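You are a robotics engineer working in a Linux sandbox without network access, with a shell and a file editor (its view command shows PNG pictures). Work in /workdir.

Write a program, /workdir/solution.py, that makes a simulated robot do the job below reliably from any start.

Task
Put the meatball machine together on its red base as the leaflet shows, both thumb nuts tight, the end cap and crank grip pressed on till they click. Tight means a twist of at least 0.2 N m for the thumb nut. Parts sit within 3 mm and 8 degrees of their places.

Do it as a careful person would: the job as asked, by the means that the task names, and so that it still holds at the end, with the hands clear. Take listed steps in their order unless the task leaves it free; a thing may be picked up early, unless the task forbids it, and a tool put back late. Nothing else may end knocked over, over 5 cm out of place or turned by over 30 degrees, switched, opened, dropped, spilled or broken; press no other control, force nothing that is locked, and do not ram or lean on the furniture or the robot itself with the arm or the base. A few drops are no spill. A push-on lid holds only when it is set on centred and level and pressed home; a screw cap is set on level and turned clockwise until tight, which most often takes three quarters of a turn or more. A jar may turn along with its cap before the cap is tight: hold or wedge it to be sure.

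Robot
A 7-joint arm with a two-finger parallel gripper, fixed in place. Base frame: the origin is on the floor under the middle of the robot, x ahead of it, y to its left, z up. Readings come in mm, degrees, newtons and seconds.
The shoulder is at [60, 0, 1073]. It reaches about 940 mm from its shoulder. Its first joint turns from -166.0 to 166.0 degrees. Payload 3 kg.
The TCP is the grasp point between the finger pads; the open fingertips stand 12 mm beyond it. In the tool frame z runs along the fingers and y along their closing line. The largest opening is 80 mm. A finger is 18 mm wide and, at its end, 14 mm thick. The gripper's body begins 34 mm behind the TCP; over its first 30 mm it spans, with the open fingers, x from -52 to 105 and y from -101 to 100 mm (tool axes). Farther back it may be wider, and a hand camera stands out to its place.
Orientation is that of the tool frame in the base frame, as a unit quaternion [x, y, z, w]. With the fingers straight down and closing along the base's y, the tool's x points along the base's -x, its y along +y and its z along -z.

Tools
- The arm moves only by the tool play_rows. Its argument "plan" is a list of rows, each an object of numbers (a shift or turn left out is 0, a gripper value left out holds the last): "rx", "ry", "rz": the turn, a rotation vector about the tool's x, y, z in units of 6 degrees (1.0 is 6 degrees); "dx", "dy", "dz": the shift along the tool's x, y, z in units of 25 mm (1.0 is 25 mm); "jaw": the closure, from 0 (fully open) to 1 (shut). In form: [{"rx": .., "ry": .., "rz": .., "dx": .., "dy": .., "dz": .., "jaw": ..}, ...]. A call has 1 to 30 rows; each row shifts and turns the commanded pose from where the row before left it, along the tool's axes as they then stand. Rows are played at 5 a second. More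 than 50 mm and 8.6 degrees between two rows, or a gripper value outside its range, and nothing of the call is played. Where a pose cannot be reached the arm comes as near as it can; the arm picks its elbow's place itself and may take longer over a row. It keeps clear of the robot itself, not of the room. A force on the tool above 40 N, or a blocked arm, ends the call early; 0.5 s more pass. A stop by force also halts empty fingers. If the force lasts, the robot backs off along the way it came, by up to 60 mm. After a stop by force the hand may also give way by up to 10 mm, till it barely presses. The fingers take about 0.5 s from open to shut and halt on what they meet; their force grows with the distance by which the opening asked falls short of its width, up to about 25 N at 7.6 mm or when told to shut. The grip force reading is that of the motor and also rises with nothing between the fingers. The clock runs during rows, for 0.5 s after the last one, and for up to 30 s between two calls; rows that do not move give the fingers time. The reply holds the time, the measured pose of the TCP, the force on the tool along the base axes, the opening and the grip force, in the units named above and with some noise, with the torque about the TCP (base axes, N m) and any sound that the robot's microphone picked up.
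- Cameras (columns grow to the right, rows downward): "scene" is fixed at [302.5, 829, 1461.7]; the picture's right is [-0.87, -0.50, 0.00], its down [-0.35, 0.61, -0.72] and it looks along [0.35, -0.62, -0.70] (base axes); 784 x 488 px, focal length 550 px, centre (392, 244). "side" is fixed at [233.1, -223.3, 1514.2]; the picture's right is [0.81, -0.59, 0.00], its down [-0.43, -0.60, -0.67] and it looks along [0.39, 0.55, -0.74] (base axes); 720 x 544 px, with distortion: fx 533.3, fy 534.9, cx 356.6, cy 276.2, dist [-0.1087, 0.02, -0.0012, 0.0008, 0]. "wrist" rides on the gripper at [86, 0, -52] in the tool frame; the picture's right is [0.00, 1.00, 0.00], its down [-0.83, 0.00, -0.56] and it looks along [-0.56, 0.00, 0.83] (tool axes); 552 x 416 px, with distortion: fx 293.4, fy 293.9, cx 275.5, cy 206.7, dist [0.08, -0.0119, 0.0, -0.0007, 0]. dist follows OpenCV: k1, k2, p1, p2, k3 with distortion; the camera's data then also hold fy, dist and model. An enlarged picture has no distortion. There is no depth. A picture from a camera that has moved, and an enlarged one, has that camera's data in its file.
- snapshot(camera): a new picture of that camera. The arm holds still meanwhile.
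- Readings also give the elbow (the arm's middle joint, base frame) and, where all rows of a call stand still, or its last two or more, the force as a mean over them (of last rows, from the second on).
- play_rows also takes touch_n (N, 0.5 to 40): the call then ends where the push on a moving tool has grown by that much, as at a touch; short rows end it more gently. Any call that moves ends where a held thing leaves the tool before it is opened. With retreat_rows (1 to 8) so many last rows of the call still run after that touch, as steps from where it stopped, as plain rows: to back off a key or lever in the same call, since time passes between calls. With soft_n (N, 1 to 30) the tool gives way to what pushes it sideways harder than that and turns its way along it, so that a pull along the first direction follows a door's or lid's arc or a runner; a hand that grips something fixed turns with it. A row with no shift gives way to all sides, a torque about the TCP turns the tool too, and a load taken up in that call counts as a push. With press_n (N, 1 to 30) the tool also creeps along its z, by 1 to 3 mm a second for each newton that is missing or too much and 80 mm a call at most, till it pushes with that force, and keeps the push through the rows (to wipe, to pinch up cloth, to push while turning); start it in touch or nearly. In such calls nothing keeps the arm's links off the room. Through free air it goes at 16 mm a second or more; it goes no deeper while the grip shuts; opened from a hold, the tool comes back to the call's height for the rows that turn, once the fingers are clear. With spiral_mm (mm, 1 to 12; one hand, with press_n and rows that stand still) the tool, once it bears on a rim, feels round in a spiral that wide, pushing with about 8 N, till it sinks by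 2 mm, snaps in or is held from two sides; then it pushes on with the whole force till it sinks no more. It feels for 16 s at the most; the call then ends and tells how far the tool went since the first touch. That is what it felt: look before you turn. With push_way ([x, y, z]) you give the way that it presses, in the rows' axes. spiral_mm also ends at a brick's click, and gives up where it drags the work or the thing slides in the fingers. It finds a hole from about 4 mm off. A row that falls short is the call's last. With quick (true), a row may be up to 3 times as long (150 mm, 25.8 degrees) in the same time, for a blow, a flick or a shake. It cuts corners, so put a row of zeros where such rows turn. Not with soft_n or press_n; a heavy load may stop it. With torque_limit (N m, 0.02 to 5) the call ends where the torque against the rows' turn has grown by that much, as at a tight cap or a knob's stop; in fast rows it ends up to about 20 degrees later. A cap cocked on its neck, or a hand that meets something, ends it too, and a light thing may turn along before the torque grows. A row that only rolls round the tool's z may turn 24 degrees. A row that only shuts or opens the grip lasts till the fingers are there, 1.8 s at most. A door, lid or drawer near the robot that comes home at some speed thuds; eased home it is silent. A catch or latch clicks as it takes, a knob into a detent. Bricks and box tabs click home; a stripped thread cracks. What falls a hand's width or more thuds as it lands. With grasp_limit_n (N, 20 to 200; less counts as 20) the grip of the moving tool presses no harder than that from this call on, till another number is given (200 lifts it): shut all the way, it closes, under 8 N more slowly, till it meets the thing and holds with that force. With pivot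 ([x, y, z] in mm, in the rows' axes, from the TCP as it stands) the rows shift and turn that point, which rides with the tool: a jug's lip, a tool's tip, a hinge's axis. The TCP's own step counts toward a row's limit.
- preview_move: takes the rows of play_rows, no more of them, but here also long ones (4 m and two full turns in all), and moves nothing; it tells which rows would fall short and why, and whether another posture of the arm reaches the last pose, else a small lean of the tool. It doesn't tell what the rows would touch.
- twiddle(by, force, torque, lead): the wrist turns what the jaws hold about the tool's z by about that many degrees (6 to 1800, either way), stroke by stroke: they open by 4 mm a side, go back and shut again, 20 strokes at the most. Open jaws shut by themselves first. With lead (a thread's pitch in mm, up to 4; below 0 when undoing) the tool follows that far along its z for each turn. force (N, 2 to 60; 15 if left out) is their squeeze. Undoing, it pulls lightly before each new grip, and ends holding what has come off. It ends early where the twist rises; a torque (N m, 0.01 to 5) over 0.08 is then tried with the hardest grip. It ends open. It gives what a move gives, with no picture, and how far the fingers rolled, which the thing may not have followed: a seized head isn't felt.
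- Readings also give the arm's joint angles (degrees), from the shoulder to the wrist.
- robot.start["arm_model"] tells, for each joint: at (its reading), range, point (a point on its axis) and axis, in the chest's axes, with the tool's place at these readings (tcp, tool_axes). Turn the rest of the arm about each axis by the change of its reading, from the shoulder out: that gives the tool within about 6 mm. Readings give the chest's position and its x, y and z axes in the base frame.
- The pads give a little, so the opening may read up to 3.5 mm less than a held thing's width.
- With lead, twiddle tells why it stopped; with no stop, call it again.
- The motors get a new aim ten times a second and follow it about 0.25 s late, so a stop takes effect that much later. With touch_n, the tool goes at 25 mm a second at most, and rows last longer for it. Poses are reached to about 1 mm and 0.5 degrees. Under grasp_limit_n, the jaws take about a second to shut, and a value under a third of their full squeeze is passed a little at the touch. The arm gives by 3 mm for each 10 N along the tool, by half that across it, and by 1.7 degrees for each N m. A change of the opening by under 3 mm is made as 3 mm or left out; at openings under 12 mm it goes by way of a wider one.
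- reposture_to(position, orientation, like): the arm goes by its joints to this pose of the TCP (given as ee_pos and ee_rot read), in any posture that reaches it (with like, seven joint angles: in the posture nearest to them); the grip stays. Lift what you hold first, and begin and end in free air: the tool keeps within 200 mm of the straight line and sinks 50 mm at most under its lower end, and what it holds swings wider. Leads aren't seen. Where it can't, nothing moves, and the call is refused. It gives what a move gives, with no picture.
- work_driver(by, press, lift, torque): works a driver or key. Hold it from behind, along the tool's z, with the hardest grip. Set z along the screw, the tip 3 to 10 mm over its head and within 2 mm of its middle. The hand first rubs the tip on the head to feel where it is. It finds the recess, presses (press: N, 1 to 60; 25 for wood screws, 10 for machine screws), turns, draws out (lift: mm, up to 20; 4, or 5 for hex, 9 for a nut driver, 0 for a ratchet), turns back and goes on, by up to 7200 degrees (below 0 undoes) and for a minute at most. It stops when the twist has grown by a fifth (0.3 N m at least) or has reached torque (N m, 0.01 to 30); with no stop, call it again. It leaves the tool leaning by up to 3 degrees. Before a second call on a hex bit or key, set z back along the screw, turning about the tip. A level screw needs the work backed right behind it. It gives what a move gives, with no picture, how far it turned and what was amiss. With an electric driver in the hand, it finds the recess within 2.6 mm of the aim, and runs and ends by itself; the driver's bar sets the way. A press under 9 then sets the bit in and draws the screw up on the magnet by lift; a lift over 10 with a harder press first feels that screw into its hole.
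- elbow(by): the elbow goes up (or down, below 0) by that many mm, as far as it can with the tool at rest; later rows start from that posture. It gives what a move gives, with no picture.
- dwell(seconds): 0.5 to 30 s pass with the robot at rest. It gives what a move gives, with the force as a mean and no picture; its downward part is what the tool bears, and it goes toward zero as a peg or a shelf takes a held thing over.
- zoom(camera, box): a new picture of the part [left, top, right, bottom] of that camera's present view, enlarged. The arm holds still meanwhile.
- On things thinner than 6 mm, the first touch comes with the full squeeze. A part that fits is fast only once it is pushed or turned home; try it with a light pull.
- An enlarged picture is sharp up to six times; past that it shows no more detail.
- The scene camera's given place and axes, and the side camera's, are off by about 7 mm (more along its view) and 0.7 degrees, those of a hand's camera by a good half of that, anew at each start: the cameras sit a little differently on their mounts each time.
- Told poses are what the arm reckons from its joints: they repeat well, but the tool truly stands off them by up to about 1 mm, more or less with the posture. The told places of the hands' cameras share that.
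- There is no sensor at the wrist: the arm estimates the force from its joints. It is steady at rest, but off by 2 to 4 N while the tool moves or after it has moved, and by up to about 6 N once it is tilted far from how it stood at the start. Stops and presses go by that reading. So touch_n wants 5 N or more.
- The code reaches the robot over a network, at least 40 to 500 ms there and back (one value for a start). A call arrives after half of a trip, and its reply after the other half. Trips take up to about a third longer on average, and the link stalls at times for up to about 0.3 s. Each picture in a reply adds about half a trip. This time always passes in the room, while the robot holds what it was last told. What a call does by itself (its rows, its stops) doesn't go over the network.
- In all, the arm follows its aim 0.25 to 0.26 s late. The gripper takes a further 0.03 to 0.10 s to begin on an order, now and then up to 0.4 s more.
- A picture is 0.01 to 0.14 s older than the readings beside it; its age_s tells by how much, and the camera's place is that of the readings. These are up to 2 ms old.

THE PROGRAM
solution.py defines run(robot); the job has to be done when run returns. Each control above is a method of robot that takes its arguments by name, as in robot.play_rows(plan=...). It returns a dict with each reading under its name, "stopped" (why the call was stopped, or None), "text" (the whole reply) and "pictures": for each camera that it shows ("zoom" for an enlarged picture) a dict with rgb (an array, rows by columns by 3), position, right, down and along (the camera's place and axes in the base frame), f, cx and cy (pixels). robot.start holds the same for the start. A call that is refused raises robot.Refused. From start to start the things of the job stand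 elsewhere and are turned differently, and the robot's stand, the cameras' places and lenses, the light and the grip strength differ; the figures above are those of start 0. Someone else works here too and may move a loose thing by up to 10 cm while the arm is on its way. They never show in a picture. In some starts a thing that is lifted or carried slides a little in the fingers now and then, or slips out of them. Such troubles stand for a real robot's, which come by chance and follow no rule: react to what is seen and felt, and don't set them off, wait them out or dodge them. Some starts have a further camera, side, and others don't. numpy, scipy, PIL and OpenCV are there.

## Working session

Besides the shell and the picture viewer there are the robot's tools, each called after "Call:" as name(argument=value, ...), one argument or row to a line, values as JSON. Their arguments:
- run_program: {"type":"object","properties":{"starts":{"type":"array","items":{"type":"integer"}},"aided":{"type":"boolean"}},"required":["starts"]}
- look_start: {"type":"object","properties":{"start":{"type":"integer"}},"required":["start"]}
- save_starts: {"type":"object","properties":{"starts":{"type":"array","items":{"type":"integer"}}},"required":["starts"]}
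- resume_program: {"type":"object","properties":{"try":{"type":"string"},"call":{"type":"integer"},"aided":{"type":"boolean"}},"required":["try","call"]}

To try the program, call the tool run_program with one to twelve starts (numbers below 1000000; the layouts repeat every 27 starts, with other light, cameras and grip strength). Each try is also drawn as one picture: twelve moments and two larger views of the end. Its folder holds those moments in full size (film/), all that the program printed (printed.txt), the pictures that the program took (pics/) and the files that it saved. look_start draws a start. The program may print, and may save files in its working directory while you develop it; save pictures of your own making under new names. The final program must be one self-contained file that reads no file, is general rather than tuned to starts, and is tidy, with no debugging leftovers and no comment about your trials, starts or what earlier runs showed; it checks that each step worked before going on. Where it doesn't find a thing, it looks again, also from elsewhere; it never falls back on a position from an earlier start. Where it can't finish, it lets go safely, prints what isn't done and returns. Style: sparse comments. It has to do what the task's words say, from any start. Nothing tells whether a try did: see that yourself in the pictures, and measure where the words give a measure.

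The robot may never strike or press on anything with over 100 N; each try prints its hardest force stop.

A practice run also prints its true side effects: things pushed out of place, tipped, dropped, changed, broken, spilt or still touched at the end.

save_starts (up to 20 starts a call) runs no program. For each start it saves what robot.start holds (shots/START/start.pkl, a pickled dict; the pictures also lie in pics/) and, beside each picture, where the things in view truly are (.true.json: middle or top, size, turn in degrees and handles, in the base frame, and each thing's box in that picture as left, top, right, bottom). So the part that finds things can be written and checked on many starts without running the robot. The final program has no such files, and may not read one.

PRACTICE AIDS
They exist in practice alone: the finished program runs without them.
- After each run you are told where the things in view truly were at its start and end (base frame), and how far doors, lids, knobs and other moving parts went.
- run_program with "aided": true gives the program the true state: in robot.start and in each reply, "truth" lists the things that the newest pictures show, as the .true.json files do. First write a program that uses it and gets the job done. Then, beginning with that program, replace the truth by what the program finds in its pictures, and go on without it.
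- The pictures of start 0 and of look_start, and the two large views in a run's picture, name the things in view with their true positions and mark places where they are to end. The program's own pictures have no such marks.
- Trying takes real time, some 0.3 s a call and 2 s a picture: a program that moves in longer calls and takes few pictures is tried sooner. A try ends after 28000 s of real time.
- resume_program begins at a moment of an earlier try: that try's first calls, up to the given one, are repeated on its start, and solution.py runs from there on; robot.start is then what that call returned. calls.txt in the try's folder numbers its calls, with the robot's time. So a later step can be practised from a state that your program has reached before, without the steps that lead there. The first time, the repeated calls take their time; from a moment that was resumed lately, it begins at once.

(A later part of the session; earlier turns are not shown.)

```bash
cd /workdir/dev; cat p3_view.py p4a_base.py p4b_fit.py p4c_search.py
```

```text
# ---------------------------------------------------------------- fitting shapes to pictures

class Mount:
    """How a camera really sits, relative to its told pose."""

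    def __init__(self):
        self.fix = np.eye(4)


class View:
    def __init__(self, picture, mount):
        self.mount = mount
        axes = np.array([picture['right'], picture['down'], picture['along']], float).T
        self.told = frame(Rotation.from_matrix(axes).as_matrix(), picture['position'])
        self.focal = np.array([picture['f'], picture.get('fy', picture['f'])], float)
        self.centre = np.array([picture['cx'], picture['cy']], float)
        self.rgb = np.ascontiguousarray(picture['rgb'][..., :3])
        if 'dist' in picture:
            matrix = np.array([[self.focal[0], 0, self.centre[0]], [0, self.focal[1], self.centre[1]], [0, 0, 1]])
            self.rgb = cv2.undistort(self.rgb, matrix, np.array(picture['dist'], float))
        self.size = np.array(self.rgb.shape[1::-1])
        self.blockers = []
        image = np.log(cv2.GaussianBlur(self.rgb.astype(np.float32), (0, 0), 0.8) + 25)
        self.slopes = [cv2.Sobel(image, -1, 1 - k, k, ksize=3) / 8 for k in (0, 1)]
        self.grain = max(0.002, float(np.percentile(np.linalg.norm(self.slopes[0], axis=2), 40)))

    @property
    def pose(self):
        return self.told @ self.mount.fix

    def project(self, points):
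        q = apply(inv(self.pose), points)
        return q[..., :2] / np.maximum(q[..., 2:], 1) * self.focal + self.centre, q[..., 2]

    def inside(self, uv, margin=2):
        return np.all((uv > margin) & (uv < self.size - 1 - margin), -1)

    def ray(self, uv):
        xy = (np.asarray(uv, float) - self.centre) / self.focal
        return np.concatenate([xy, np.ones_like(xy[..., :1])], -1) @ self.pose[:3, :3].T

    def onto(self, uv, height):
        rays = self.ray(uv)
        return self.pose[:3, 3] + rays * ((height - self.pose[2, 3]) / rays[..., 2:])

    def masked(self):
        """Which pixels the fingers cover."""
        mask = np.zeros(self.rgb.shape[:2], np.uint8)
        for shape, pose in self.blockers:
            for solid in shape.solids:
                uv = self.project(apply(pose, list(itertools.product(*zip(solid.lo, solid.hi)))))[0]
                cv2.fillConvexPoly(mask, cv2.convexHull(np.round(uv).astype(np.int32)), 1)
        return cv2.dilate(mask, np.ones((9, 9), np.uint8))

    def outline(self, shape, pose, step, blockers=()):
        """The visible edge points of a shape: in space, in the picture, and their normals there."""
        eye = self.pose[:3, 3]
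        own_eye = apply(inv(pose), eye)
        points, tangents = shape.edges(own_eye, step)
        uv, depth = self.project(apply(pose, points))
        keep = np.flatnonzero(self.inside(uv) & (depth > 10))
        keep = keep[~shape.hides(points[keep], own_eye)]
        points, tangents, uv = apply(pose, points[keep]), tangents[keep] @ pose[:3, :3].T, uv[keep]
        keep = np.linalg.norm(np.cross(tangents, unit(points - eye)), axis=1) > 0.3
        for other, where in (*blockers, *self.blockers):
            keep[keep] = ~other.hides(apply(inv(where), points[keep]), apply(inv(where), eye))
        points, uv = points[keep], uv[keep]
        along = unit(self.project(points + 0.1 * tangents[keep])[0] - uv)
        return points, uv, along[:, ::-1] * (1, -1)

    def contrast(self, uv, normals, offsets):
        """How sharply the picture changes across each edge, at some offsets along its normal."""
        at = (uv[:, None] + normals[:, None] * offsets[:, None]).astype(np.float32)
        gx, gy = (cv2.remap(s, at, None, cv2.INTER_LINEAR) for s in self.slopes)
        nx, ny = normals[:, 0, None, None], normals[:, 1, None, None]
        across = np.linalg.norm(gx * nx + gy * ny, axis=2)
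        return np.maximum(across - np.linalg.norm(gx * ny - gy * nx, axis=2), 0)

    def match(self, uv, normals, reach):
        """For each edge point the offsets in pixels to the clearest edges near it, and their clearness."""
        stride = max(1.0, reach / 30)
        offsets = np.arange(-math.ceil(reach / stride) - 1, math.ceil(reach / stride) + 2) * stride
        g = self.contrast(uv, normals, offsets)
        left, mid, right = g[:, :-2], g[:, 1:-1], g[:, 2:]
        clear = self.clearness(mid) * (mid >= left) * (mid > right)
        pick = np.arange(len(uv))[:, None], np.argsort(-clear, 1)[:, :4]
        nudge = 0.5 * (left[pick] - right[pick]) / np.minimum(left[pick] - 2 * mid[pick] + right[pick], -1e-9)
        return offsets[1:-1][pick[1]] + stride * np.clip(nudge, -0.5, 0.5), clear[pick]

    def clearness(self, contrast):
        return np.clip((contrast - 1.5 * self.grain) / (contrast + 3 * self.grain + 0.01), 0, 1)

    def evidence(self, items, reach, blockers=()):
        """Rows of: an edge point, the way in which it is measured, its length, and four misses in mm with their clearness."""
        rows = [np.zeros((0, 15))]
        for k, (shape, pose) in enumerate(items):
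            step = float(np.clip(round(shape.reach / 14), 1, 3))
            points, uv, normals = self.outline(shape, pose, step, (*items[:k], *items[k + 1:], *blockers))
            if len(points):
                q = apply(inv(self.pose), points)
                scale = self.focal[0] / q[:, 2:]
                offsets, clear = self.match(uv, normals, max(2.0, reach * np.median(scale)))
                ways = np.c_[normals, -np.sum(normals * q[:, :2], 1) / q[:, 2]] @ self.pose[:3, :3].T
                rows.append(np.c_[points, ways, np.full(len(q), step), offsets / scale, clear])
        return np.concatenate(rows)


def tints(rgb):
    """How red, how brassy and how blue each pixel is."""
    r, g, b = np.moveaxis(np.log(rgb.astype(np.float32) + 6), -1, 0)
    return r - np.maximum(g, b), np.minimum(r, g) - b, b - r


def find_base(views):
    """A rough pose of the red base, from where the pictures show it and the blue board around it."""
    cell = 5
    x, y = np.meshgrid(np.arange(-700, 1300, cell), np.arange(-1200, 1200, cell))
    grid = np.dstack([x, y, np.full(x.shape, BOARD_HEIGHT + 8)])
    red, blue = np.zeros((2, *x.shape), np.float32)
    for view in views:
        uv, depth = view.project(grid)
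        redness, _, blueness = tints(cv2.remap(view.rgb, uv.astype(np.float32), None, cv2.INTER_LINEAR))
        seen = view.inside(uv) & (depth > 50)
        red += seen * (redness > 0.5)
        blue += seen * (blueness > 0.33)
    red, blue = np.sqrt(red), np.sqrt(blue)
    patch = np.dstack(np.meshgrid(*[np.arange(-430, 431, cell)] * 2, [0]))
    best = (0, None)
    for yaw in range(0, 360, 3):
        pose = turn(EZ, yaw)
        p = apply(inv(pose), patch)
        plinth, board = (np.all((p > s.lo)[..., :2] & (p < s.hi)[..., :2], -1).astype(np.float32) for s in (BASE, BOARD))
        score = (np.maximum(cv2.filter2D(red - blue, -1, plinth / plinth.sum()), 0)
                 * cv2.filter2D(blue, -1, board / board.sum()) * (grid @ pose[:3, 1] > 0))
        at = np.unravel_index(score.argmax(), score.shape)
        if score[at] > best[0]:
            best = score[at], shift(x[at], y[at], BOARD_HEIGHT) @ pose
    return best[1] if best[0] > 0.2 else None


def agreement(rows, moved, slack):
    """How well each edge point agrees with each of its matches, once it has moved so far along its way."""
    return rows[:, 11:15] / (1 + ((rows[:, 7:11] - moved[..., None]) / slack) ** 2) ** 2


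def descend(rows, jac, prior, state, step, slacks):
    """Robust least squares for a step in the state, with the matches chosen anew in each round."""
    for slack in slacks:
        agree = agreement(rows, jac @ step, slack)
        pick = np.arange(len(rows)), agree.argmax(1)
        weight = agree[pick] * rows[:, 6] / (0.3 + 2 * slack ** 2)
        step = np.linalg.solve(np.diag(prior) + jac.T @ (jac * weight[:, None]),
                               jac.T @ (weight * rows[:, 7:11][pick]) - prior * state)
    return step


def sweep(rows, ways, spread, slack):
    """The shift within twice the spread with which most edges agree."""
    keep = slice(None, None, len(rows) // 500 + 1)
    counts = np.minimum(2 * np.array(spread) // slack, 7).astype(int)
    shifts = np.array(list(itertools.product(*(np.arange(-n, n + 1) * 2 * s / max(n, 1) for n, s in zip(counts, spread)))))
    score = agreement(rows[keep].astype(np.float32), (shifts @ ways[keep].T).astype(np.float32), slack).max(2) @ rows[keep, 6]
    return shifts[np.argmax(score * (1 - 0.02 * np.sum((shifts / spread) ** 2, 1)))]


def fit(items, views, spread, blockers=(), axes=None, play=0.5, fine=0.35):
    """The move that lays the edges of some shapes, as one body, on those in the pictures.

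    spread is the expected error, in degrees about and mm along the axes; each view may be off by play mm."""
    axes = items[0][1] @ shift(items[0][0].middle) if axes is None else axes
    prior = 1 / np.r_[np.radians(spread[:3]), spread[3:], [play] * (3 * len(views))] ** 2
    state, move = np.zeros(len(prior)), np.eye(4)
    coarse = max(1.0, 0.35 * max(spread[3:]))
    passes = ((2.5 * max(1.5, *spread[3:]), coarse, 0.7 * coarse), (2.5 * coarse, coarse, 1.5 * fine), (5 * fine, 2 * fine, fine))
    for number, (reach, first, last) in enumerate(passes):
        found = [view.evidence([(shape, shift(off) @ move @ pose) for shape, pose in items], reach, blockers)
                 for view, off in zip(views, state[6:].reshape(-1, 3))]
        rows = np.concatenate(found)
        if len(rows) < 5:
            break
        ways, owner = rows[:, 3:6], np.repeat(np.eye(len(views)), [len(f) for f in found], 0)
        jac = np.c_[np.cross(rows[:, :3] - apply(move, axes[:3, 3]), ways) @ axes[:3, :3], ways @ axes[:3, :3],
                    (owner[:, :, None] * ways[:, None]).reshape(len(rows), -1)]
        step = np.zeros(len(prior))
        if number == 0:
            step[3:6] = sweep(rows, jac[:, 3:6], spread[3:], coarse)
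        state += descend(rows, jac, prior, state, step, np.geomspace(first, last, 8))
        move = axes @ shift(state[3:6]) @ spin(state[:3]) @ inv(axes)
    return move


def calibrate(items, views, mount):
    """Fits the poses of some shapes together with the camera's seat on the hand."""
    poses = [pose for _, pose in items]
    first_view = 6 + 6 * len(items)
    prior = 1 / np.r_[[0.01] * 3, [5] * 3, ([0.1] * 3 + [30] * 3) * len(items), [0.35] * (3 * len(views))] ** 2
    state = np.zeros(len(prior))
    for number, slack in enumerate((2, 1, 0.6, 0.4)):
        found, jacs = [], []
        for i, view in enumerate(views):
            off = shift(state[first_view + 3 * i:][:3])
            placed = [(shape, off @ pose) for (shape, _), pose in zip(items, poses)]
            move = np.eye(4)
            if number == 0:
                axes = frame(view.pose[:3, :3], poses[0][:3, 3])
                move = fit(placed, [view], (0.5, 0.5, 1, 5, 5, 2), axes=axes, fine=0.6)
            for k, (shape, pose) in enumerate(placed):
                rows = view.evidence([(shape, move @ pose)], 2.5 * slack, placed[:k] + placed[k + 1:])
                points, ways = rows[:, :3], rows[:, 3:6]
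                if number == 0:
                    rows[:, 11:15] = agreement(rows, np.zeros(1), 0.7)
                    rows[:, 7:11] += np.sum(ways * (points - apply(inv(move), points)), 1, keepdims=True)
                seen, jac = ways @ view.pose[:3, :3], np.zeros((len(rows), len(prior)))
                jac[:, :6] = -np.c_[np.cross(apply(inv(view.pose), points), seen), seen]
                jac[:, 6 + 6 * k:12 + 6 * k] = np.c_[np.cross(points - pose[:3, 3], ways), ways]
                jac[:, first_view + 3 * i:first_view + 3 * i + 3] = ways
                found.append(rows)
                jacs.append(jac)
        step = descend(np.concatenate(found), np.concatenate(jacs), prior, state, 0 * state,
                       np.geomspace(10 if number == 0 else slack, 0.6 * slack, 8))
        state += step
        mount.fix = mount.fix @ shift(step[3:6]) @ spin(step[:3])
        poses = [shift(d[3:]) @ about(pose[:3, 3], spin(d[:3])) @ pose
                 for pose, d in zip(poses, step[6:first_view].reshape(-1, 6))]
    return poses


def support(shape, pose, views, blockers=(), slack=1.0):
    """How much of a shape's outline the pictures show: as a share, and the length in view in mm."""
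    shown = length = 0
    for view in views:
        rows = view.evidence([(shape, pose)], 2 * slack, blockers)
        if len(rows) > 3:
            step = descend(rows, rows[:, 3:6], np.full(3, 4.0), np.zeros(3), np.zeros(3), [slack] * 3)
            shown += agreement(rows, rows[:, 3:6] @ step, slack).max(1) @ rows[:, 6]
            length += rows[:, 6].sum()
    return shown / max(length, 1), length


# ---------------------------------------------------------------- finding loose parts

def has_colour(rgb, colour):
    red, brass, blue = tints(rgb)
    if colour == 'red':
        return red > 0.6
    if colour == 'brass':
        return (brass > 0.25) & (red < 0.6)
    plain = (red < 0.3) & (brass < 0.3) & (blue < 0.3)
    return plain & (rgb.max(-1) < 95) if colour == 'black' else plain


def colour_share(shape, pose, views, colour, blockers):
    shares = [np.ones(1, bool)]
    for view in views:
        eye, points = view.pose[:3, 3], shape.skin()[::len(shape.skin()) // 120 + 1]
        points = points[np.sum(shape.normals(points) * unit(apply(inv(pose), eye) - points), 1) > 0.4]
        points = apply(pose, points)
        for other, where in ((shape, pose), *blockers, *view.blockers):
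            points = points[~other.hides(apply(inv(where), points), apply(inv(where), eye))]
        uv = view.project(points)[0]
        u, v = np.round(uv[view.inside(uv)]).astype(int).T
        shares.append(has_colour(view.rgb[v, u], colour))
    return np.concatenate(shares).mean()


def quality(kind, pose, views, blockers):
    """How well the pictures bear out that a part is there; about 0.6 when it is, under 0.35 when it isn't."""
    shape = SHAPES[kind]
    share, length = support(shape, pose, views, blockers)
    tint = colour_share(shape, pose, views, COLOURS.get(kind, 'plain'), blockers)
    return share * min(1, tint / (0.15 if kind == 'barrel' else 0.4)) * length / (length + 0.3 * shape.reach)


def polish(kind, pose, views, blockers, spread=(8, 8, 8, 2, 2, 2), twins=False):
    """Fits a part, and with twins also the poses that look much like it. Returns the quality and the pose."""
    shape = SHAPES[kind]

    def fitted(start):
        pose = fit([(shape, start)], views, spread, blockers) @ start
        return quality(kind, pose, views, blockers), pose

    best = fitted(pose)
    if twins and best[0] > 0.25:
        turns = [turn(EX, 180)] * (kind not in REVERSIBLE) + [turn(axis, 12) for axis in (EX, EY, -EX, -EY)]
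        turns += [turn(EZ, roll) for roll in {'feed spindle': range(45, 360, 45), 'die plate': (30, 60)}.get(kind, ())]
        for twin in turns:
            other = fitted(best[1] @ about(shape.middle, twin))
            best = other if other[0] > best[0] + 0.005 else best
    return best


class Chart:
    """A view's edges by direction, blurred, and without those of the things that are known."""
    BINS, GRID, PAD = 12, 1.5, 90

    def __init__(self, view, distance):
        self.view = view
        self.scale = min(1, distance / view.focal[0] / self.GRID)
        gx, gy = view.slopes
        a, b = np.sum(gx * gx - gy * gy, 2), np.sum(2 * gx * gy, 2)
        power = np.hypot(a, b) + 1e-12
        clear = view.clearness(np.sqrt(power)) / power ** 2
        spread = cv2.getStructuringElement(cv2.MORPH_ELLIPSE, (2 * round(0.7 / self.scale) + 1,) * 2)
        maps = []
        for double in np.arange(self.BINS) * 2 * np.pi / self.BINS:
            along = np.maximum(a * math.cos(double) + b * math.sin(double), 0) ** 2 * clear
            small = cv2.resize(cv2.dilate(along, spread), None, fx=self.scale, fy=self.scale, interpolation=cv2.INTER_AREA)
            maps.append(cv2.GaussianBlur(small, (0, 0), 0.7))
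        maps = np.array(maps)
        maps = np.maximum(maps - 0.7 * cv2.GaussianBlur(maps.mean(0), (0, 0), 4), 0)
        self.maps = np.pad((maps * 255).astype(np.uint8), ((0, 0), (self.PAD,) * 2, (self.PAD,) * 2))
        self.open = np.pad(1 - cv2.resize(view.masked(), maps.shape[:0:-1], interpolation=cv2.INTER_NEAREST), self.PAD)
        self.maps *= self.open
        self.coloured = self.maps

    def favour(self, colour):
        """Weighs the edges by whether that colour lies next to them."""
        mask = has_colour(self.view.rgb, colour).astype(np.float32)
        if colour == 'plain':
            mask += 0.5 * (tints(self.view.rgb)[2] >= 0.3)
        mask = cv2.resize(mask, None, fx=self.scale, fy=self.scale, interpolation=cv2.INTER_AREA)
        self.coloured = (self.maps * np.pad(cv2.dilate(mask, np.ones((5, 5), np.uint8)), self.PAD)).astype(np.uint8)

    def pixels(self, points):
        return (self.view.project(points)[0] + 0.5) * self.scale - 0.5 + self.PAD

    def bins(self, along):
        return np.round(np.arctan2(along[..., 0], -along[..., 1]) / np.pi * self.BINS).astype(int) % self.BINS

    def cover(self, shape, pose, image):
        points = apply(pose, shape.skin())
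        points = points[self.view.project(points)[1] > 10]
        if len(points):
            size = 2 * math.ceil(1.5 * self.scale * self.view.focal[0] / self.view.project(points)[1].min()) + 1
            u, v = np.clip(np.round(self.pixels(points)).astype(int), 0, np.array(image.shape[::-1]) - 1).T
            mask = np.zeros_like(image)
            mask[v, u] = 1
            image[cv2.dilate(mask, np.ones((size, size), np.uint8)) > 0] = 0

    def explain(self, shape, pose, solid=True):
        """Takes a thing's edges out, and dims what else its picture covers."""
        if solid:
            bare = np.ones_like(self.open)
            self.cover(shape, pose, bare)
            self.maps[:, bare == 0] = self.maps[:, bare == 0] * 0.6
        _, uv, normals = self.view.outline(shape, pose, 1.5)
        for (u, v), k in zip(np.round(uv * self.scale).astype(int) + self.PAD, self.bins(normals[:, ::-1] * (1, -1))):
            self.maps[np.arange(k - 2, k + 3) % self.BINS, v - 2:v + 3, u - 2:u + 3] = 0

    def holds(self, point, margin):
        uv = np.round(self.pixels(point)).astype(int)
        return self.view.inside(self.view.project(point)[0], margin / self.scale) and self.open[uv[1], uv[0]]

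    def patch(self, places):
        uv = np.round(self.pixels(places)).astype(int)
        return uv, uv.min(0), np.ptp(uv, axis=0) + 1

    def busy(self, places):
        _, (u, v), (w, h) = self.patch(places)
        return np.count_nonzero(self.coloured[:, v:v + h, u:u + w].max(0) > 90)

    def scores(self, shape, rests, places):
        """For each way of resting and each place, how much of the shape's outline is there."""
        middle = places.mean(0)
        eyes = unit(self.view.pose[:3, 3] - middle) @ rests[:, :3, :3]
        sketch = np.array([shape.sketch(eye) for eye in eyes]) @ rests[:, None, :3, :3].transpose(0, 1, 3, 2)
        points = sketch[:, 0] + rests[:, None, :3, 3] + middle
        at = self.pixels(points)
        bins = self.bins(self.pixels(points + 0.1 * sketch[:, 1]) - at)
        uv, corner, size = self.patch(places)
        windows = np.lib.stride_tricks.sliding_window_view(self.coloured, size[::-1], (1, 2))
        at = np.clip(np.round(at - self.pixels(middle) + corner).astype(int), 0, np.array(windows.shape[2:0:-1]) - 1)
        sums = np.array([windows[k, p[:, 1], p[:, 0]].sum(0, dtype=np.uint16).ravel() for k, p in zip(bins, at)])
        return sums[:, (uv - corner) @ (1, size[0])] * np.float32(1 / 255 / at.shape[1])


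@functools.cache
def rests_of(kind, usual):
    """Ways in which a part may lie, as poses with its middle over the origin and its lowest point at zero."""
    shape, (tilts, rolls) = SHAPES[kind], RESTS[kind][not usual]
    rests = []
    for tilt, roll in itertools.product(tilts, rolls):
        if tilt == 0 and roll and kind not in FLAT:
            continue
        count = shape.reach * (math.sin(math.radians(tilt)) if kind in ROUND else 1)
        for yaw in np.linspace(0, 360, max(1, round(count)), endpoint=False):
            pose = turn(EZ, yaw) @ turn(EY, tilt) @ turn(EX if kind in FLAT else EZ, roll) @ shift(-shape.middle)
            rests.append(shift(0, 0, -apply(pose, shape.skin())[:, 2].min()) @ pose)
    return np.array(rests)


def candidates(kind, rests, charts, cells, count):
    """The likeliest poses of a part in some cells, each given as the places in it."""
    found = []
    for chart in charts:
        chart.favour(COLOURS.get(kind, 'plain'))
    for places in cells:
        middle = places.mean(0)
        seeing = sorted((c for c in charts if c.holds(middle, 5)), key=lambda c: np.linalg.norm(c.view.pose[:3, 3] - middle))[:4]
        if sum(c.busy(places) > 15 for c in seeing) < max(2, len(seeing) - 1):
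            continue
        for stance in np.unique(np.round(rests[:, 2, 2])):
            some = rests[np.round(rests[:, 2, 2]) == stance]
            score = sum(c.scores(SHAPES[kind], some, places) for c in seeing) / (len(seeing) + 0.3)
            rest, place = np.unravel_index(score.argmax(), score.shape)
            found.append((score[rest, place], shift(places[place]) @ some[rest]))
    return sorted(found, key=lambda f: -f[0])[:count]


def seek(world, names, views, cells):
    """Looks for parts, the plainest to see first, and enters those that are found in the world."""
    middle = np.mean([c[0] for c in cells], 0)
    charts = [Chart(v, min(np.linalg.norm(v.pose[:3, 3] - middle), 1.2 * (v.pose[2, 3] - middle[2]))) for v in views]
    for chart in charts:
        chart.explain(BOARD, world.base, False)
        for shape, pose in world.things():
            chart.explain(shape, pose, shape is not HOLDERS)
    for usual, count, enough in ((True, 5, 0.45), (False, 8, 0.4), (False, 16, 0.33)):
        for name in sorted(names, key=lambda n: list(RESTS).index(kind_of(n))):
            if name in world.poses:
                continue
            kind, things = kind_of(name), world.things()
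            rests = rests_of(kind, True) if usual else np.concatenate([rests_of(kind, True), rests_of(kind, False)])
            starts = [pose for _, pose in candidates(kind, rests, charts, cells, count)]
            starts += [world.base @ shift(HOMES[kind]) @ turn(EZ, roll) for roll in RESTS[kind][0][1] if kind in HOMES]
            tried = [polish(kind, pose, views, things) for pose in starts]
            tried = [t for t in tried if world.has_room_for(SHAPES[kind], t[1])]
            if tried:
                worth, pose = polish(kind, max(tried, key=lambda t: t[0])[1], views, things, twins=True)
                if worth > enough and world.has_room_for(SHAPES[kind], pose):
                    upturned = kind in REVERSIBLE and pose[2, 2] < -0.2
                    world.poses[name] = pose @ about(SHAPES[kind].middle, turn(EX, 180 * upturned))
                    for chart in charts:
                        chart.explain(SHAPES[kind], pose, True)


def cells_over(base, lo, hi, heights=range(-10, 15, 4), size=60):
    block = np.array(list(itertools.product(*[np.arange(0, size, 2.5)] * 2, heights)))
    return [apply(base, block + (x, y, 0)) for x in np.arange(lo[0], hi[0], size) for y in np.arange(lo[1], hi[1], size)]
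```

```bash
cd /workdir/dev; cat p5_kin.py p6_world.py p6b_plan.py p7_arm.py p8_job.py
```

```text
# ---------------------------------------------------------------- the arm's geometry

class Kinematics:
    REST = np.array([0.0, 10, 0, 110, 0, 65, -45])

    def __init__(self, start):
        model = start['arm_model']
        chest = frame(np.array(start['chest axes']).T, start['chest position'])
        self.zero = np.array(model['at'], float)
        self.low, self.high = np.array(model['range'], float).T
        self.points = apply(chest, model['point'])
        self.axes = unit(model['axis']) @ chest[:3, :3].T
        self.tool = chest @ frame(Rotation.from_matrix(np.array(model['tool_axes']).T).as_matrix(), model['tcp'])
        self.shoulder = self.points[0]
        cross = np.array([np.cross(np.eye(3), a) for a in self.axes])
        self.twist = np.zeros((2, 7, 4, 4))
        for k, rot in enumerate((cross, cross @ cross)):
            self.twist[k, :, :3, :3] = rot
            self.twist[k, :, :3, 3] = -np.einsum('nij,nj->ni', rot, self.points)

    def links(self, q):
        """How far each link is moved from where it stood at the start."""
        a = np.radians(q - self.zero)[:, None, None]
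        moves = np.eye(4) + np.sin(a) * self.twist[0] + (1 - np.cos(a)) * self.twist[1]
        for i in range(1, 7):
            moves[i] = moves[i - 1] @ moves[i]
        return moves

    def forward(self, q):
        return self.links(q)[6] @ self.tool

    def joints(self, moves):
        return (np.einsum('nij,nj->ni', moves[:, :3, :3], self.points) + moves[:, :3, 3],
                np.einsum('nij,nj->ni', moves[:, :3, :3], self.axes))

    def solve(self, goal, seed, relax=0.0, margin=4, rounds=40):
        """Joint angles for a tool pose, or None. With relax the spare freedom goes toward an easy posture."""
        low, high = self.low + margin, self.high - margin
        q = np.clip(seed, low, high)
        for i in range(rounds):
            moves = self.links(q)
            pose = moves[6] @ self.tool
            miss = np.r_[goal[:3, 3] - pose[:3, 3], 300 * cv2.Rodrigues(goal[:3, :3] @ pose[:3, :3].T)[0].ravel()]
            size = np.linalg.norm(miss)
            if size < 0.3 and (not relax or i > 12):
                return q
            points, axes = self.joints(moves)
            jac = np.r_[np.cross(axes, pose[:3, 3] - points).T, 300 * axes.T] * (np.pi / 180)
            miss *= min(1, 150 / max(size, 1e-9))
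            drift = np.zeros(7)
            if relax and i < 12:
                drift = relax * (self.REST - q) * (0, 0, 1, 0, 0.3, 0, 0)
                drift += 3 * relax * (np.maximum(low + 15 - q, 0) - np.maximum(q - high + 15, 0))
            for _ in range(2):
                step = drift + jac.T @ np.linalg.solve(jac @ jac.T + (0.002 + size * 0.004) * np.eye(6), miss - jac @ drift)
                stuck = ((q <= low) & (step < 0)) | ((q >= high) & (step > 0))
                if not stuck.any():
                    break
                jac, drift = jac * ~stuck, drift * ~stuck
            q = np.clip(q + step, low, high)
        return None

    def may_reach(self, goal):
        wrist = goal[:3, 3] - 207 * goal[:3, 2] - self.shoulder
        along = wrist @ goal[:3, 2]
        return math.hypot(along, math.sqrt(wrist @ wrist - along ** 2) - 88) < 716

    def postures(self, goal):
        """Elbow-up postures that reach a tool pose, the easiest first."""
        if not self.may_reach(goal):
            return []
        wrist, found = goal[:3, 3] - 207 * goal[:3, 2] - self.shoulder, []
        for roll in (0, 110, -110):
            seed = self.REST.copy()
            seed[0], seed[4] = math.degrees(math.atan2(wrist[1], wrist[0])), roll
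            pose = self.forward(seed)
            spare = heading(inv(pose) @ swing(goal[:3, 2], pose[:3, 2]) @ goal)
            seed[6] += wrap(spare * np.sign(self.axes[6] @ self.tool[:3, 2]))
            q = self.solve(goal, seed, relax=0.6)
            if q is not None and abs(q[2]) < 75 and not any(np.abs(q - p).max() < 25 for p in found):
                found.append(q)
                if self.strain(q) < 1:
                    break
        return sorted(found, key=self.strain)

    def strain(self, q):
        near = np.maximum(0, 1 - np.minimum(q - self.low, self.high - q) / 25)
        return (q[2] / 60) ** 2 + (q[4] / 120) ** 2 + 3 * np.sum(near ** 2) + 3 * max(0, 1 - (q[3] - 25) / 25) ** 2


# ---------------------------------------------------------------- what is where, and what would collide

HAND = Shape([Block((-23, -103, -112), (23, 103, -34)), Block((-32, -60, -112), (32, 60, -62)),
              Block((-53, -18, -86), (-29, 18, -47)), Block((75, -15, -87), (107, 15, -50)),
              Block((20, -6, -100), (80, 6, -65)), Block((-25, -92, -155), (25, 106, -112)), rod(46, -265, -112)])


@functools.cache
def fingers(opening):
    def pair(x, near, far, z0, z1):
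        near, far = opening / 2 + near, opening / 2 + far
        return Block((-x, near, z0), (x, far, z1)), Block((-x, -far, z0), (x, -near, z1))
    return Shape([*pair(9, 0, 14.6, -9, 12), *pair(10, 7, 21, -17, -9), *pair(10.5, 11, 27, -34, -17)])


def corners(shape):
    if 'corners' not in shape.cache:
        shape.cache['corners'] = np.array([c for s in shape.solids for c in itertools.product(*zip(s.lo, s.hi))])
    return shape.cache['corners']


class World:
    def __init__(self, base):
        self.base = base
        self.poses = {}
        self.fitted = []
        self.clutter = np.zeros((0, 3))
        self.rim = np.concatenate([p for p, _ in BOARD.solids[0].creases(3) if p[:, 2].min() == 0])

    def loose(self):
        return [name for name in self.poses if name not in self.fitted]

    def things(self, skip=()):
        fixed = [(BASE, self.base), (HOLDERS, self.base)]
        return fixed + [(shape_of(name), pose) for name, pose in self.poses.items() if name not in skip]

    def cloud(self, skip=()):
        return np.concatenate([apply(pose, shape.skin()) for shape, pose in self.things(skip)]
                              + [apply(self.base, self.rim), self.clutter])

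    def height(self, points):
        """How far points are above the board or, beside it, the table."""
        p = apply(inv(self.base), points)
        return p[..., 2] + 10 * np.any((p[..., :2] < BOARD.lo[:2]) | (p[..., :2] > BOARD.hi[:2]), -1)

    def has_room_for(self, shape, pose):
        """Whether a part can be there: neither sunk into anything nor afloat."""
        skin = apply(pose, shape.skin())
        rooms = [other.nearest(apply(inv(where), skin), 10) for other, where in self.things()]
        inside = sum(np.mean(other.distance(apply(inv(where), skin)) < 0) for other, where in self.things())
        return inside < 0.2 and -6 < min(*rooms, self.height(skin).min()) < 4

    def hand_room(self, cloud, tool, opening, cap):
        local = apply(inv(tool), cloud)
        for shape in (fingers(round(opening)), HAND):
            cap = min(shape.nearest(local, cap), self.height(apply(tool, corners(shape))).min())
        return cap

    def part_room(self, cloud, shape, pose, cap):
        return min(shape.nearest(apply(inv(pose), cloud), cap), self.height(apply(pose, shape.skin())).min())

    def arm_room(self, cloud, kinematics, q):
        points, axes = kinematics.joints(kinematics.links(q))
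        elbow, wrist, across = points[3], points[5], axes[5]
        balls = [wrist + (elbow - wrist) * t + across * side
                 for t, sides in ((0, (-65, 0, 65)), (0.2, (-55, 0, 55)), (0.4, (-30, 30)), (0.6, (0,)), (0.8, (0,)), (1, (0,)))
                 for side in sides]
        balls = np.array(balls)
        high = cloud[cloud[:, 2] > balls[:, 2].min() - 110]
        apart = np.linalg.norm(high[::3, None] - balls, axis=2).min(initial=110)
        return min(apart, self.height(balls).min()) - 60


def kind_of(name):
    return name.rstrip('12 ')


def shape_of(name):
    return SHAPES[kind_of(name)]


def clutter(world, views):
    """Points on what stands beside the board: the leaflet behind it and any heap of red cloth."""
    x, rise = (a.ravel() for a in np.meshgrid(np.arange(-350, 301, 10), np.linspace(0, 1, 28)))
    leaflet = np.c_[x, 225 + 120 * rise, 265 * rise - 10]
    cell, heights = 8, np.arange(-5, 160, 10)
    grid = np.stack(np.meshgrid(np.arange(-720, 720, cell), np.arange(-260, 400, cell), heights, indexing='ij'), -1)
    votes, against = np.zeros((2, *grid.shape[:3]))
    for view in views:
        red = cv2.morphologyEx((tints(view.rgb)[0] > 0.45).astype(np.uint8), cv2.MORPH_CLOSE, np.ones((15, 15), np.uint8))
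        red = np.maximum(2 * view.masked(), red)
        uv, depth = view.project(apply(world.base, grid))
        seen = view.inside(uv) & (depth > 50)
        value = red[tuple(np.where(seen, uv[..., k], 0).astype(int) for k in (1, 0))]
        votes += seen & (value == 1)
        against += seen & (value == 0)
    solid = (votes > 0) & (against == 0)
    foot = solid[..., 0] & np.any(np.abs(grid[:, :, 0, :2] - BOARD.middle[:2]) > (BOARD.hi - BOARD.middle)[:2] - 20, -1)
    foot = cv2.morphologyEx(foot.astype(np.uint8), cv2.MORPH_OPEN, np.ones((5, 5), np.uint8))
    solid &= (heights < 15 + 1.3 * cell * cv2.distanceTransform(foot, cv2.DIST_L2, 3)[..., None]) & (foot[..., None] > 0)
    inner = solid & np.roll(solid, -1, 2)
    for axis, step in itertools.product((0, 1), (1, -1)):
        inner &= np.roll(solid, step, axis)
    return apply(world.base, np.r_[leaflet, grid[solid & ~inner]])


# ---------------------------------------------------------------- choosing a grip

Grip = collections.namedtuple('Grip', 'cost pose width')
Stand = collections.namedtuple('Stand', 'cost tool opening posture')
Plan = collections.namedtuple('Plan', 'cost grip pick lift place')
APPROACH = 85


@functools.cache
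def grips(kind):
    """Poses of the tool in a part's frame that hold it, the soundest first."""
    shape, found = SHAPES[kind], []
    for y, width, (x0, x1), (z0, z1) in STRIPS[kind]:
        strip = np.array(list(itertools.product(np.arange(x0, x1 + 1, 2), [y], np.arange(z0, z1 + 0.1, 0.5))))
        heights = np.arange(z1 + 5.5, z0 + 1, -max(1.5, (z1 - z0) / 5))
        tilts = range(-40, 41, 10) if x1 - x0 > 100 else range(-170, 181, 10)
        for tilt, x, z in itertools.product(tilts, np.linspace(x0, x1, 1 + (x1 - x0) // 15), heights):
            for spot in [(0, 0, 2)] + [(0, 0, 7), (4, 0, 7), (-4, 0, 7)] * (abs(tilt) > 20):
                pose = shift(x, y, z) @ DOWN @ turn(EY, tilt) @ shift(-np.array(spot))
                p = apply(inv(pose), strip)
                touch = strip[(np.abs(p[:, 0]) < 8.5) & (p[:, 2] > -8) & (p[:, 2] < 12.01), 2]
                length = np.ptp(touch) if len(touch) else 0
                if length < min(4.5, z1 - z0):
                    continue
                skin = apply(inv(pose), shape.skin())
                if HAND.nearest(skin, 4) < 3 or fingers(math.ceil(width + 1.5)).nearest(skin, 1) < -0.4:
                    continue
                lever = np.linalg.norm((apply(pose, spot) - BALANCE.get(kind, shape.middle))[[0, 2]])
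                found.append(Grip(abs(tilt) / 40 + 8 / length + lever / 40 + 0.1 * (spot[2] > 2), pose, width))
    return sorted(found, key=lambda grip: grip.cost)


def likenesses(kind):
    """The turns about its axis after which a part can be held, and put in its place, just the same."""
    count = {'crank': 1, 'carrier plate': 2, 'bridge bar': 2}.get(kind, 24)
    return np.array([turn(EZ, 360 * i / count) for i in range(count)])


class Planner:
    def __init__(self, world, kinematics):
        self.world, self.kinematics = world, kinematics

    def near(self, point, skip):
        cloud = self.world.cloud(skip)
        return cloud[(np.linalg.norm(cloud - point, axis=1) < 330) & (self.world.height(cloud) > 2)]

    def way_out(self, name, skip=()):
        """The move that lifts a part clear, and the loose parts that lie in the way of that."""
        skin = apply(self.world.poses[name], shape_of(name).skin())
        around = {other: (shape_of(other), self.world.poses[other]) for other in self.world.loose() if other not in (name, *skip)}

        def struck(way, things):
            return [key for key, (shape, pose) in things.items()
                    if max(counts := [np.count_nonzero(shape.distance(apply(inv(pose), skin + way * d)) < 0)
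                                      for d in (0, 3, 6, 10, 14, 19, 25, 32, 40, 50)]) > counts[0] + 3]

        above = struck(EZ, around)
        if above:
            everything = dict(enumerate(self.world.things((name, *skip))))
            for slope, azimuth in itertools.product((20, 40), range(0, 360, 45)):
                way = (turn(EZ, azimuth) @ turn(EY, slope))[:3, 2]
                if not struck(way, everything):
                    return way, []
        return EZ, above

    def stand(self, tools, paths, width, cloud, own, limit):
        """The best of some tool poses; paths gives for each the shifts that must be free too, the farthest last."""
        outline = np.r_[corners(HAND), corners(fingers(round(width)))]
        tools = tools[tools[:, 2, 2] < -0.15]
        tools = tools[self.world.height(outline @ tools[:, :3, :3].transpose(0, 2, 1) + tools[:, None, :3, 3]).min(1, initial=9) > 1.2]
        options = []
        for tool in tools:
            lean = (angle(tool[:3, 2], -EZ) / 60) ** 2
            if lean > limit or not self.kinematics.may_reach(tool):
                continue
            points, shifts = apply(inv(tool), cloud), np.r_[[(0, 0, 0)], paths(tool)] @ tool[:3, :3]

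            def swept(shape, cap, points=points, shifts=shifts):
                near = within(points, shape.lo - cap + shifts.min(0), shape.hi + cap + shifts.max(0))
                cap = shape.nearest(near, cap)
                return cap if cap < 1.2 else shape.nearest((near - shifts[1:, None]).reshape(-1, 3), cap)

            body = swept(HAND, 9) - 1
            for spare, loss in ((14, 0), (8, 0.5)) * int(body > 1.2):
                opening = min(80, max(13, round(width + spare)))
                room = min(swept(fingers(opening), body), self.world.height(apply(tool, corners(fingers(opening)))).min())
                if room > 1.2 and swept(fingers(opening), 1.3, apply(inv(tool), own), np.outer((0, 6, 12, 20, 30), -EZ)) > 0.5:
                    options.append(((8 - room) ** 2 / 20 + loss + lean, tool, opening))
                    if room > 4:
                        break
        best = None
        for cost, tool, opening in sorted(options, key=lambda option: option[0]):
            if cost >= (best.cost - 0.2 if best else limit):
                break
            for q in self.kinematics.postures(tool):
                far = self.kinematics.solve(shift(paths(tool)[-1]) @ tool, q)
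                if far is not None and np.abs(far - q).max() < 50 and self.world.arm_room(cloud, self.kinematics, q) > 8:
                    total = cost + max(self.kinematics.strain(q), self.kinematics.strain(far))
                    if total < (best.cost if best else limit):
                        best = Stand(total, tool, opening, far)
        return best

    def set_down(self, name, grip, tools, rise, cloud, limit=30):
        path = np.outer(np.r_[np.arange(12, rise, 14), rise], EZ)
        return self.stand(tools, lambda tool: path, grip.width, cloud, cloud[:0], limit)

    def plan(self, name, goals, rise, skip=(), square=False):
        """A grip with which a part can be taken where it lies and set down from above at one of the goals."""
        kind, pose = kind_of(name), self.world.poses[name]
        lift, above = self.way_out(name, skip)
        if above:
            return None
        turns, own = likenesses(kind), apply(pose, shape_of(name).skin())
        here, there = (self.near(p[:3, 3], (name, *skip)) for p in (pose, goals[0]))

        def paths(tool):
            return np.r_[np.outer((10, 25, 50), lift), np.outer((12, 25, 45, APPROACH), -tool[:3, 2])]

        best = None
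        for grip in grips(kind):
            limit = (0.85 * best.cost - 0.1 if best else 30) - grip.cost
            if best and limit < 0.3 * (best.cost - best.grip.cost):
                break
            for some in ([turns[i::6] for i in range(6)] if square else [turns]):
                tools = np.concatenate([goal @ some @ grip.pose for goal in goals])
                if tools[:, 2, 2].min() > -0.15:
                    continue
                pick = self.stand(pose @ some @ grip.pose, paths, grip.width, here, own, limit)
                place = pick and self.set_down(name, grip, tools, rise, there, limit - pick.cost)
                if place and (not best or grip.cost + pick.cost + place.cost < best.cost):
                    best = Plan(grip.cost + pick.cost + place.cost, grip, pick, lift, place)
        return best


# ---------------------------------------------------------------- moving and looking

class Trouble(Exception):
    """A step didn't go as planned."""


def pose_of(reading):
    return frame(Rotation.from_quat(reading['ee_rot']).as_matrix(), reading['ee_pos'])


class Arm:
    def __init__(self, robot):
        self.robot, self.reading = robot, robot.start
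        self.kinematics = Kinematics(robot.start)
        self.aim = self.pose
        self.mount = Mount()
        self.wide = robot.start['pictures']['wrist']
        self.camera = inv(self.pose) @ View(self.wide, self.mount).told
        self.world = None
        self.held = None

    @property
    def pose(self):
        return pose_of(self.reading)

    @property
    def q(self):
        return np.array(self.reading['joint angles'], float)

    @property
    def width(self):
        return self.reading['width']

    def call(self, control, **arguments):
        try:
            reply = getattr(self.robot, control)(**arguments)
        except self.robot.Refused as refusal:
            raise Trouble(f'{control} was refused: {refusal}') from refusal
        self.reading = {**self.reading, **reply}
        return reply

    def play(self, rows, **options):
        """Plays rows and returns why they were stopped, if they were."""
        for i in range(0, len(rows), 30):
            stopped = self.call('play_rows', plan=rows[i:i + 30], **options)['stopped']
            if stopped:
                self.aim = self.pose
                return stopped
        return None

    def line(self, *goals, step=40, degrees=8, rest=0, **options):
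        rows = []
        for goal in goals:
            n = max(1, math.ceil(max(np.array(gap(self.aim, goal)) / (step, degrees))))
            poses = [blend(self.aim, goal, i / n) for i in range(n + 1)]
            for a, b in zip(poses, poses[1:]):
                move = inv(a) @ b
                values = (*move[:3, 3] / 25, *np.degrees(rotvec(move)) / 6)
                rows.append(dict(zip(('dx', 'dy', 'dz', 'rx', 'ry', 'rz'), map(float, values))))
            self.aim = goal
        return self.play(rows + [{'dz': 0.0}] * rest, **options)

    def jaws(self, opening, **options):
        return self.play([{'jaw': float(np.clip(1 - opening / 80, 0, 1))}], **options)

    def settle(self, goal, tolerance=0.5):
        """In free air: takes up what is left between the measured pose and the goal."""
        for _ in range(3):
            distance, twist = gap(self.pose, goal)
            if distance < tolerance and twist < 0.6 * tolerance:
                break
            self.aim = blend(goal, self.pose, 0.7 if distance < 1.2 else 1)
            self.line(goal)

    def repose(self, q):
        goal = self.kinematics.forward(q)
        reply = self.call('reposture_to', position=goal[:3, 3].tolist(), like=q.tolist(),
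                          orientation=Rotation.from_matrix(goal[:3, :3]).as_quat().tolist())
        self.aim = goal
        if reply['stopped'] or gap(self.pose, goal)[0] > 5:
            self.aim = self.pose
            raise Trouble(f"the arm didn't get there: {reply['stopped']}")

    def room(self, cloud, q, cap):
        tool = self.kinematics.forward(q)
        cap = min(self.world.hand_room(cloud, tool, self.width, cap), self.world.arm_room(cloud, self.kinematics, q) + 10)
        if self.held:
            cap = self.world.part_room(cloud, shape_of(self.held[0]), tool @ self.held[1], cap)
        return cap

    def sweep_is_free(self, cloud, a, b, margin):
        """Checks a move by the joints; only its ends may be nearer to things than the margin."""
        span = max(float(np.abs(b - a) @ (13, 13, 8, 9, 5, 5, 2.5)), 1)
        ends = min(margin, self.room(cloud, a, margin) - 2), min(margin, self.room(cloud, b, margin) - 2)
        done = 0
        while done < span:
            room = self.room(cloud, a + (b - a) * done / span, 50)
            if room < min(margin, ends[0] + 0.1 * done, ends[1] + 0.1 * (span - done)):
                return False
            done += max(8, room)
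        return True

    def raised(self, q, lift):
        tool = self.kinematics.forward(q)
        inward = unit((self.kinematics.shoulder - tool[:3, 3]) * (1, 1, 0))
        for lean in (0, 0.3, 0.7):
            up = self.kinematics.solve(shift(lift * (EZ + lean * inward)) @ tool, q)
            if up is not None and np.abs(up - q).max() < 60:
                return up
        return None

    def travel(self, q):
        """Goes to a posture by the joints, over whatever is in the way."""
        cloud = self.world.cloud(self.held[:1] if self.held else ())
        here, free = self.q, functools.partial(self.sweep_is_free, cloud, margin=22)
        lifts = (0, 60, 130, 220)
        starts, ends = ({lift: self.raised(end, lift) if lift else end for lift in lifts} for end in (here, q))
        for up, down in sorted(itertools.product(lifts, lifts), key=lambda p: sum(p) + 50 * np.count_nonzero(p)):
            a, b = starts[up], ends[down]
            if a is not None and b is not None and free(a, b) and free(here, a) and free(b, q):
                for via in [a] * bool(up) + [b] * bool(down) + [q]:
                    self.repose(via)
                return
        raise Trouble('no free way for the arm')

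    def effort(self, q):
        return np.abs((q - self.q) * (1.3, 1.3, 1.3, 1, 1, 1, 1)).max() / 90 + self.kinematics.strain(q)

    def vantage(self, target, directions, distances):
        """The easiest posture from which the hand camera sees the target from one of these directions."""
        cloud, options = self.world.cloud(), []
        for distance in distances:
            for way, roll in itertools.product(directions, range(0, 360, 40)):
                camera = shift(target + unit(way) * distance) @ swing(EZ, -unit(way)) @ turn(EZ, roll) @ turn(EX, -8)
                tool = camera @ inv(self.camera)
                if angle(tool[:3, 2], -EZ) < 50:
                    options.append((gap(tool, self.pose)[1] / 90 + gap(tool, self.pose)[0] / 600, tool))
            found = []
            for _, tool in sorted(options, key=lambda o: o[0]):
                if self.world.hand_room(cloud, tool, 80, 30) >= 30:
                    found += [q for q in self.kinematics.postures(tool)[:1] if self.room(cloud, q, 30) >= 25]
                if len(found) >= 5:
                    break
            if found:
                return min(found, key=self.effort)
            options = []
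        return None

    def window(self, points):
        """The part of the hand camera's present picture that holds these points."""
        p = self.wide
        q = apply(inv(self.pose @ self.camera @ self.mount.fix), points)
        xy = np.clip(q[:, :2] / np.maximum(q[:, 2:], 5), -1.2, 1.2)
        r2 = np.sum(xy ** 2, 1, keepdims=True)
        k = p.get('dist', (0, 0))
        uv = xy * (1 + k[0] * r2 + k[1] * r2 ** 2) * p['f'] + (p['cx'], p['cy'])
        size = np.array(p['rgb'].shape[1::-1])
        return np.clip(uv.min(0), 0, size), np.clip(uv.max(0), 0, size), size

    def zoom(self, middle, half, size):
        middle = np.clip(middle, half, size - half)
        box = np.r_[middle - half, middle + half]
        return self.call('zoom', camera='wrist', box=[int(round(v)) for v in box])['pictures']['zoom']

    def picture(self, points, tiles=1):
        """An enlarged picture of these points, pieced together from up to tiles x tiles pictures."""
        lo, hi, size = self.window(points)
        half = size * np.clip(np.max((hi - lo) / size) / tiles * (1.06 if tiles > 1 else 1), 1 / 6, 1) / 2
        counts = np.clip(np.ceil((hi - lo) / (1.9 * half)), 1, tiles).astype(int)
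        middles = [np.linspace(a + h, b - h, n) if n > 1 else [(a + b) / 2] for a, b, h, n in zip(lo, hi, half, counts)]
        shots = [self.zoom(np.array(m), half, size) for m in itertools.product(*middles)]
        view = View(shots[0] if len(shots) == 1 else stitch(shots), self.mount)
        view.blockers = [(fingers(round(self.width)), self.pose)]
        return view


def stitch(shots):
    """Joins pictures that were taken from one pose."""
    focal = float(np.median([s['f'] for s in shots]))
    spans = np.array([[(np.array(corner) - (s['cx'], s['cy'])) / s['f'] for corner in ((0, 0), s['rgb'].shape[1::-1])]
                      for s in shots])
    centre = -spans[:, 0].min(0) * focal
    size = tuple(int(v) for v in spans[:, 1].max(0) * focal + centre)
    total, weight = 0, 1e-6
    for s in shots:
        k = focal / s['f']
        warp = np.array([[k, 0, centre[0] - k * s['cx']], [0, k, centre[1] - k * s['cy']]])
        fade = cv2.distanceTransform(np.pad(np.ones(np.array(s['rgb'].shape[:2]) - 4, np.uint8), 2), cv2.DIST_C, 3)
        fade = cv2.warpAffine(np.minimum(fade, 12), warp, size)[..., None]
        total = total + fade * cv2.warpAffine(s['rgb'][..., :3], warp, size, flags=cv2.INTER_CUBIC, borderMode=cv2.BORDER_REPLICATE)
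        weight = weight + fade
    rgb = cv2.inpaint((total / weight + 0.5).astype(np.uint8), (weight[..., 0] < 0.01).astype(np.uint8), 1, cv2.INPAINT_NS)
    return {**shots[0], 'rgb': rgb, 'f': focal, 'fy': focal, 'cx': centre[0], 'cy': centre[1]}


# ---------------------------------------------------------------- the job

class Job:
    def __init__(self, robot):
        self.arm = Arm(robot)
        self.start = robot.start
        self.world = None

    def station(self, eye, target):
        """Takes the hand camera to about this place over the board, looking at the target."""
        base = self.world.base
        way = base[:3, :3] @ np.subtract(eye, target)
        distance = np.linalg.norm(way)
        inward = unit((self.arm.kinematics.shoulder - apply(base, eye)) * (1, 1, 0))
        for lean in (0, 0.15, 0.3, 0.5):
            q = self.arm.vantage(apply(base, target), [unit(way) + lean * inward], (distance, 0.88 * distance))
            if q is not None:
                self.arm.travel(q)
                return True
        return False
```

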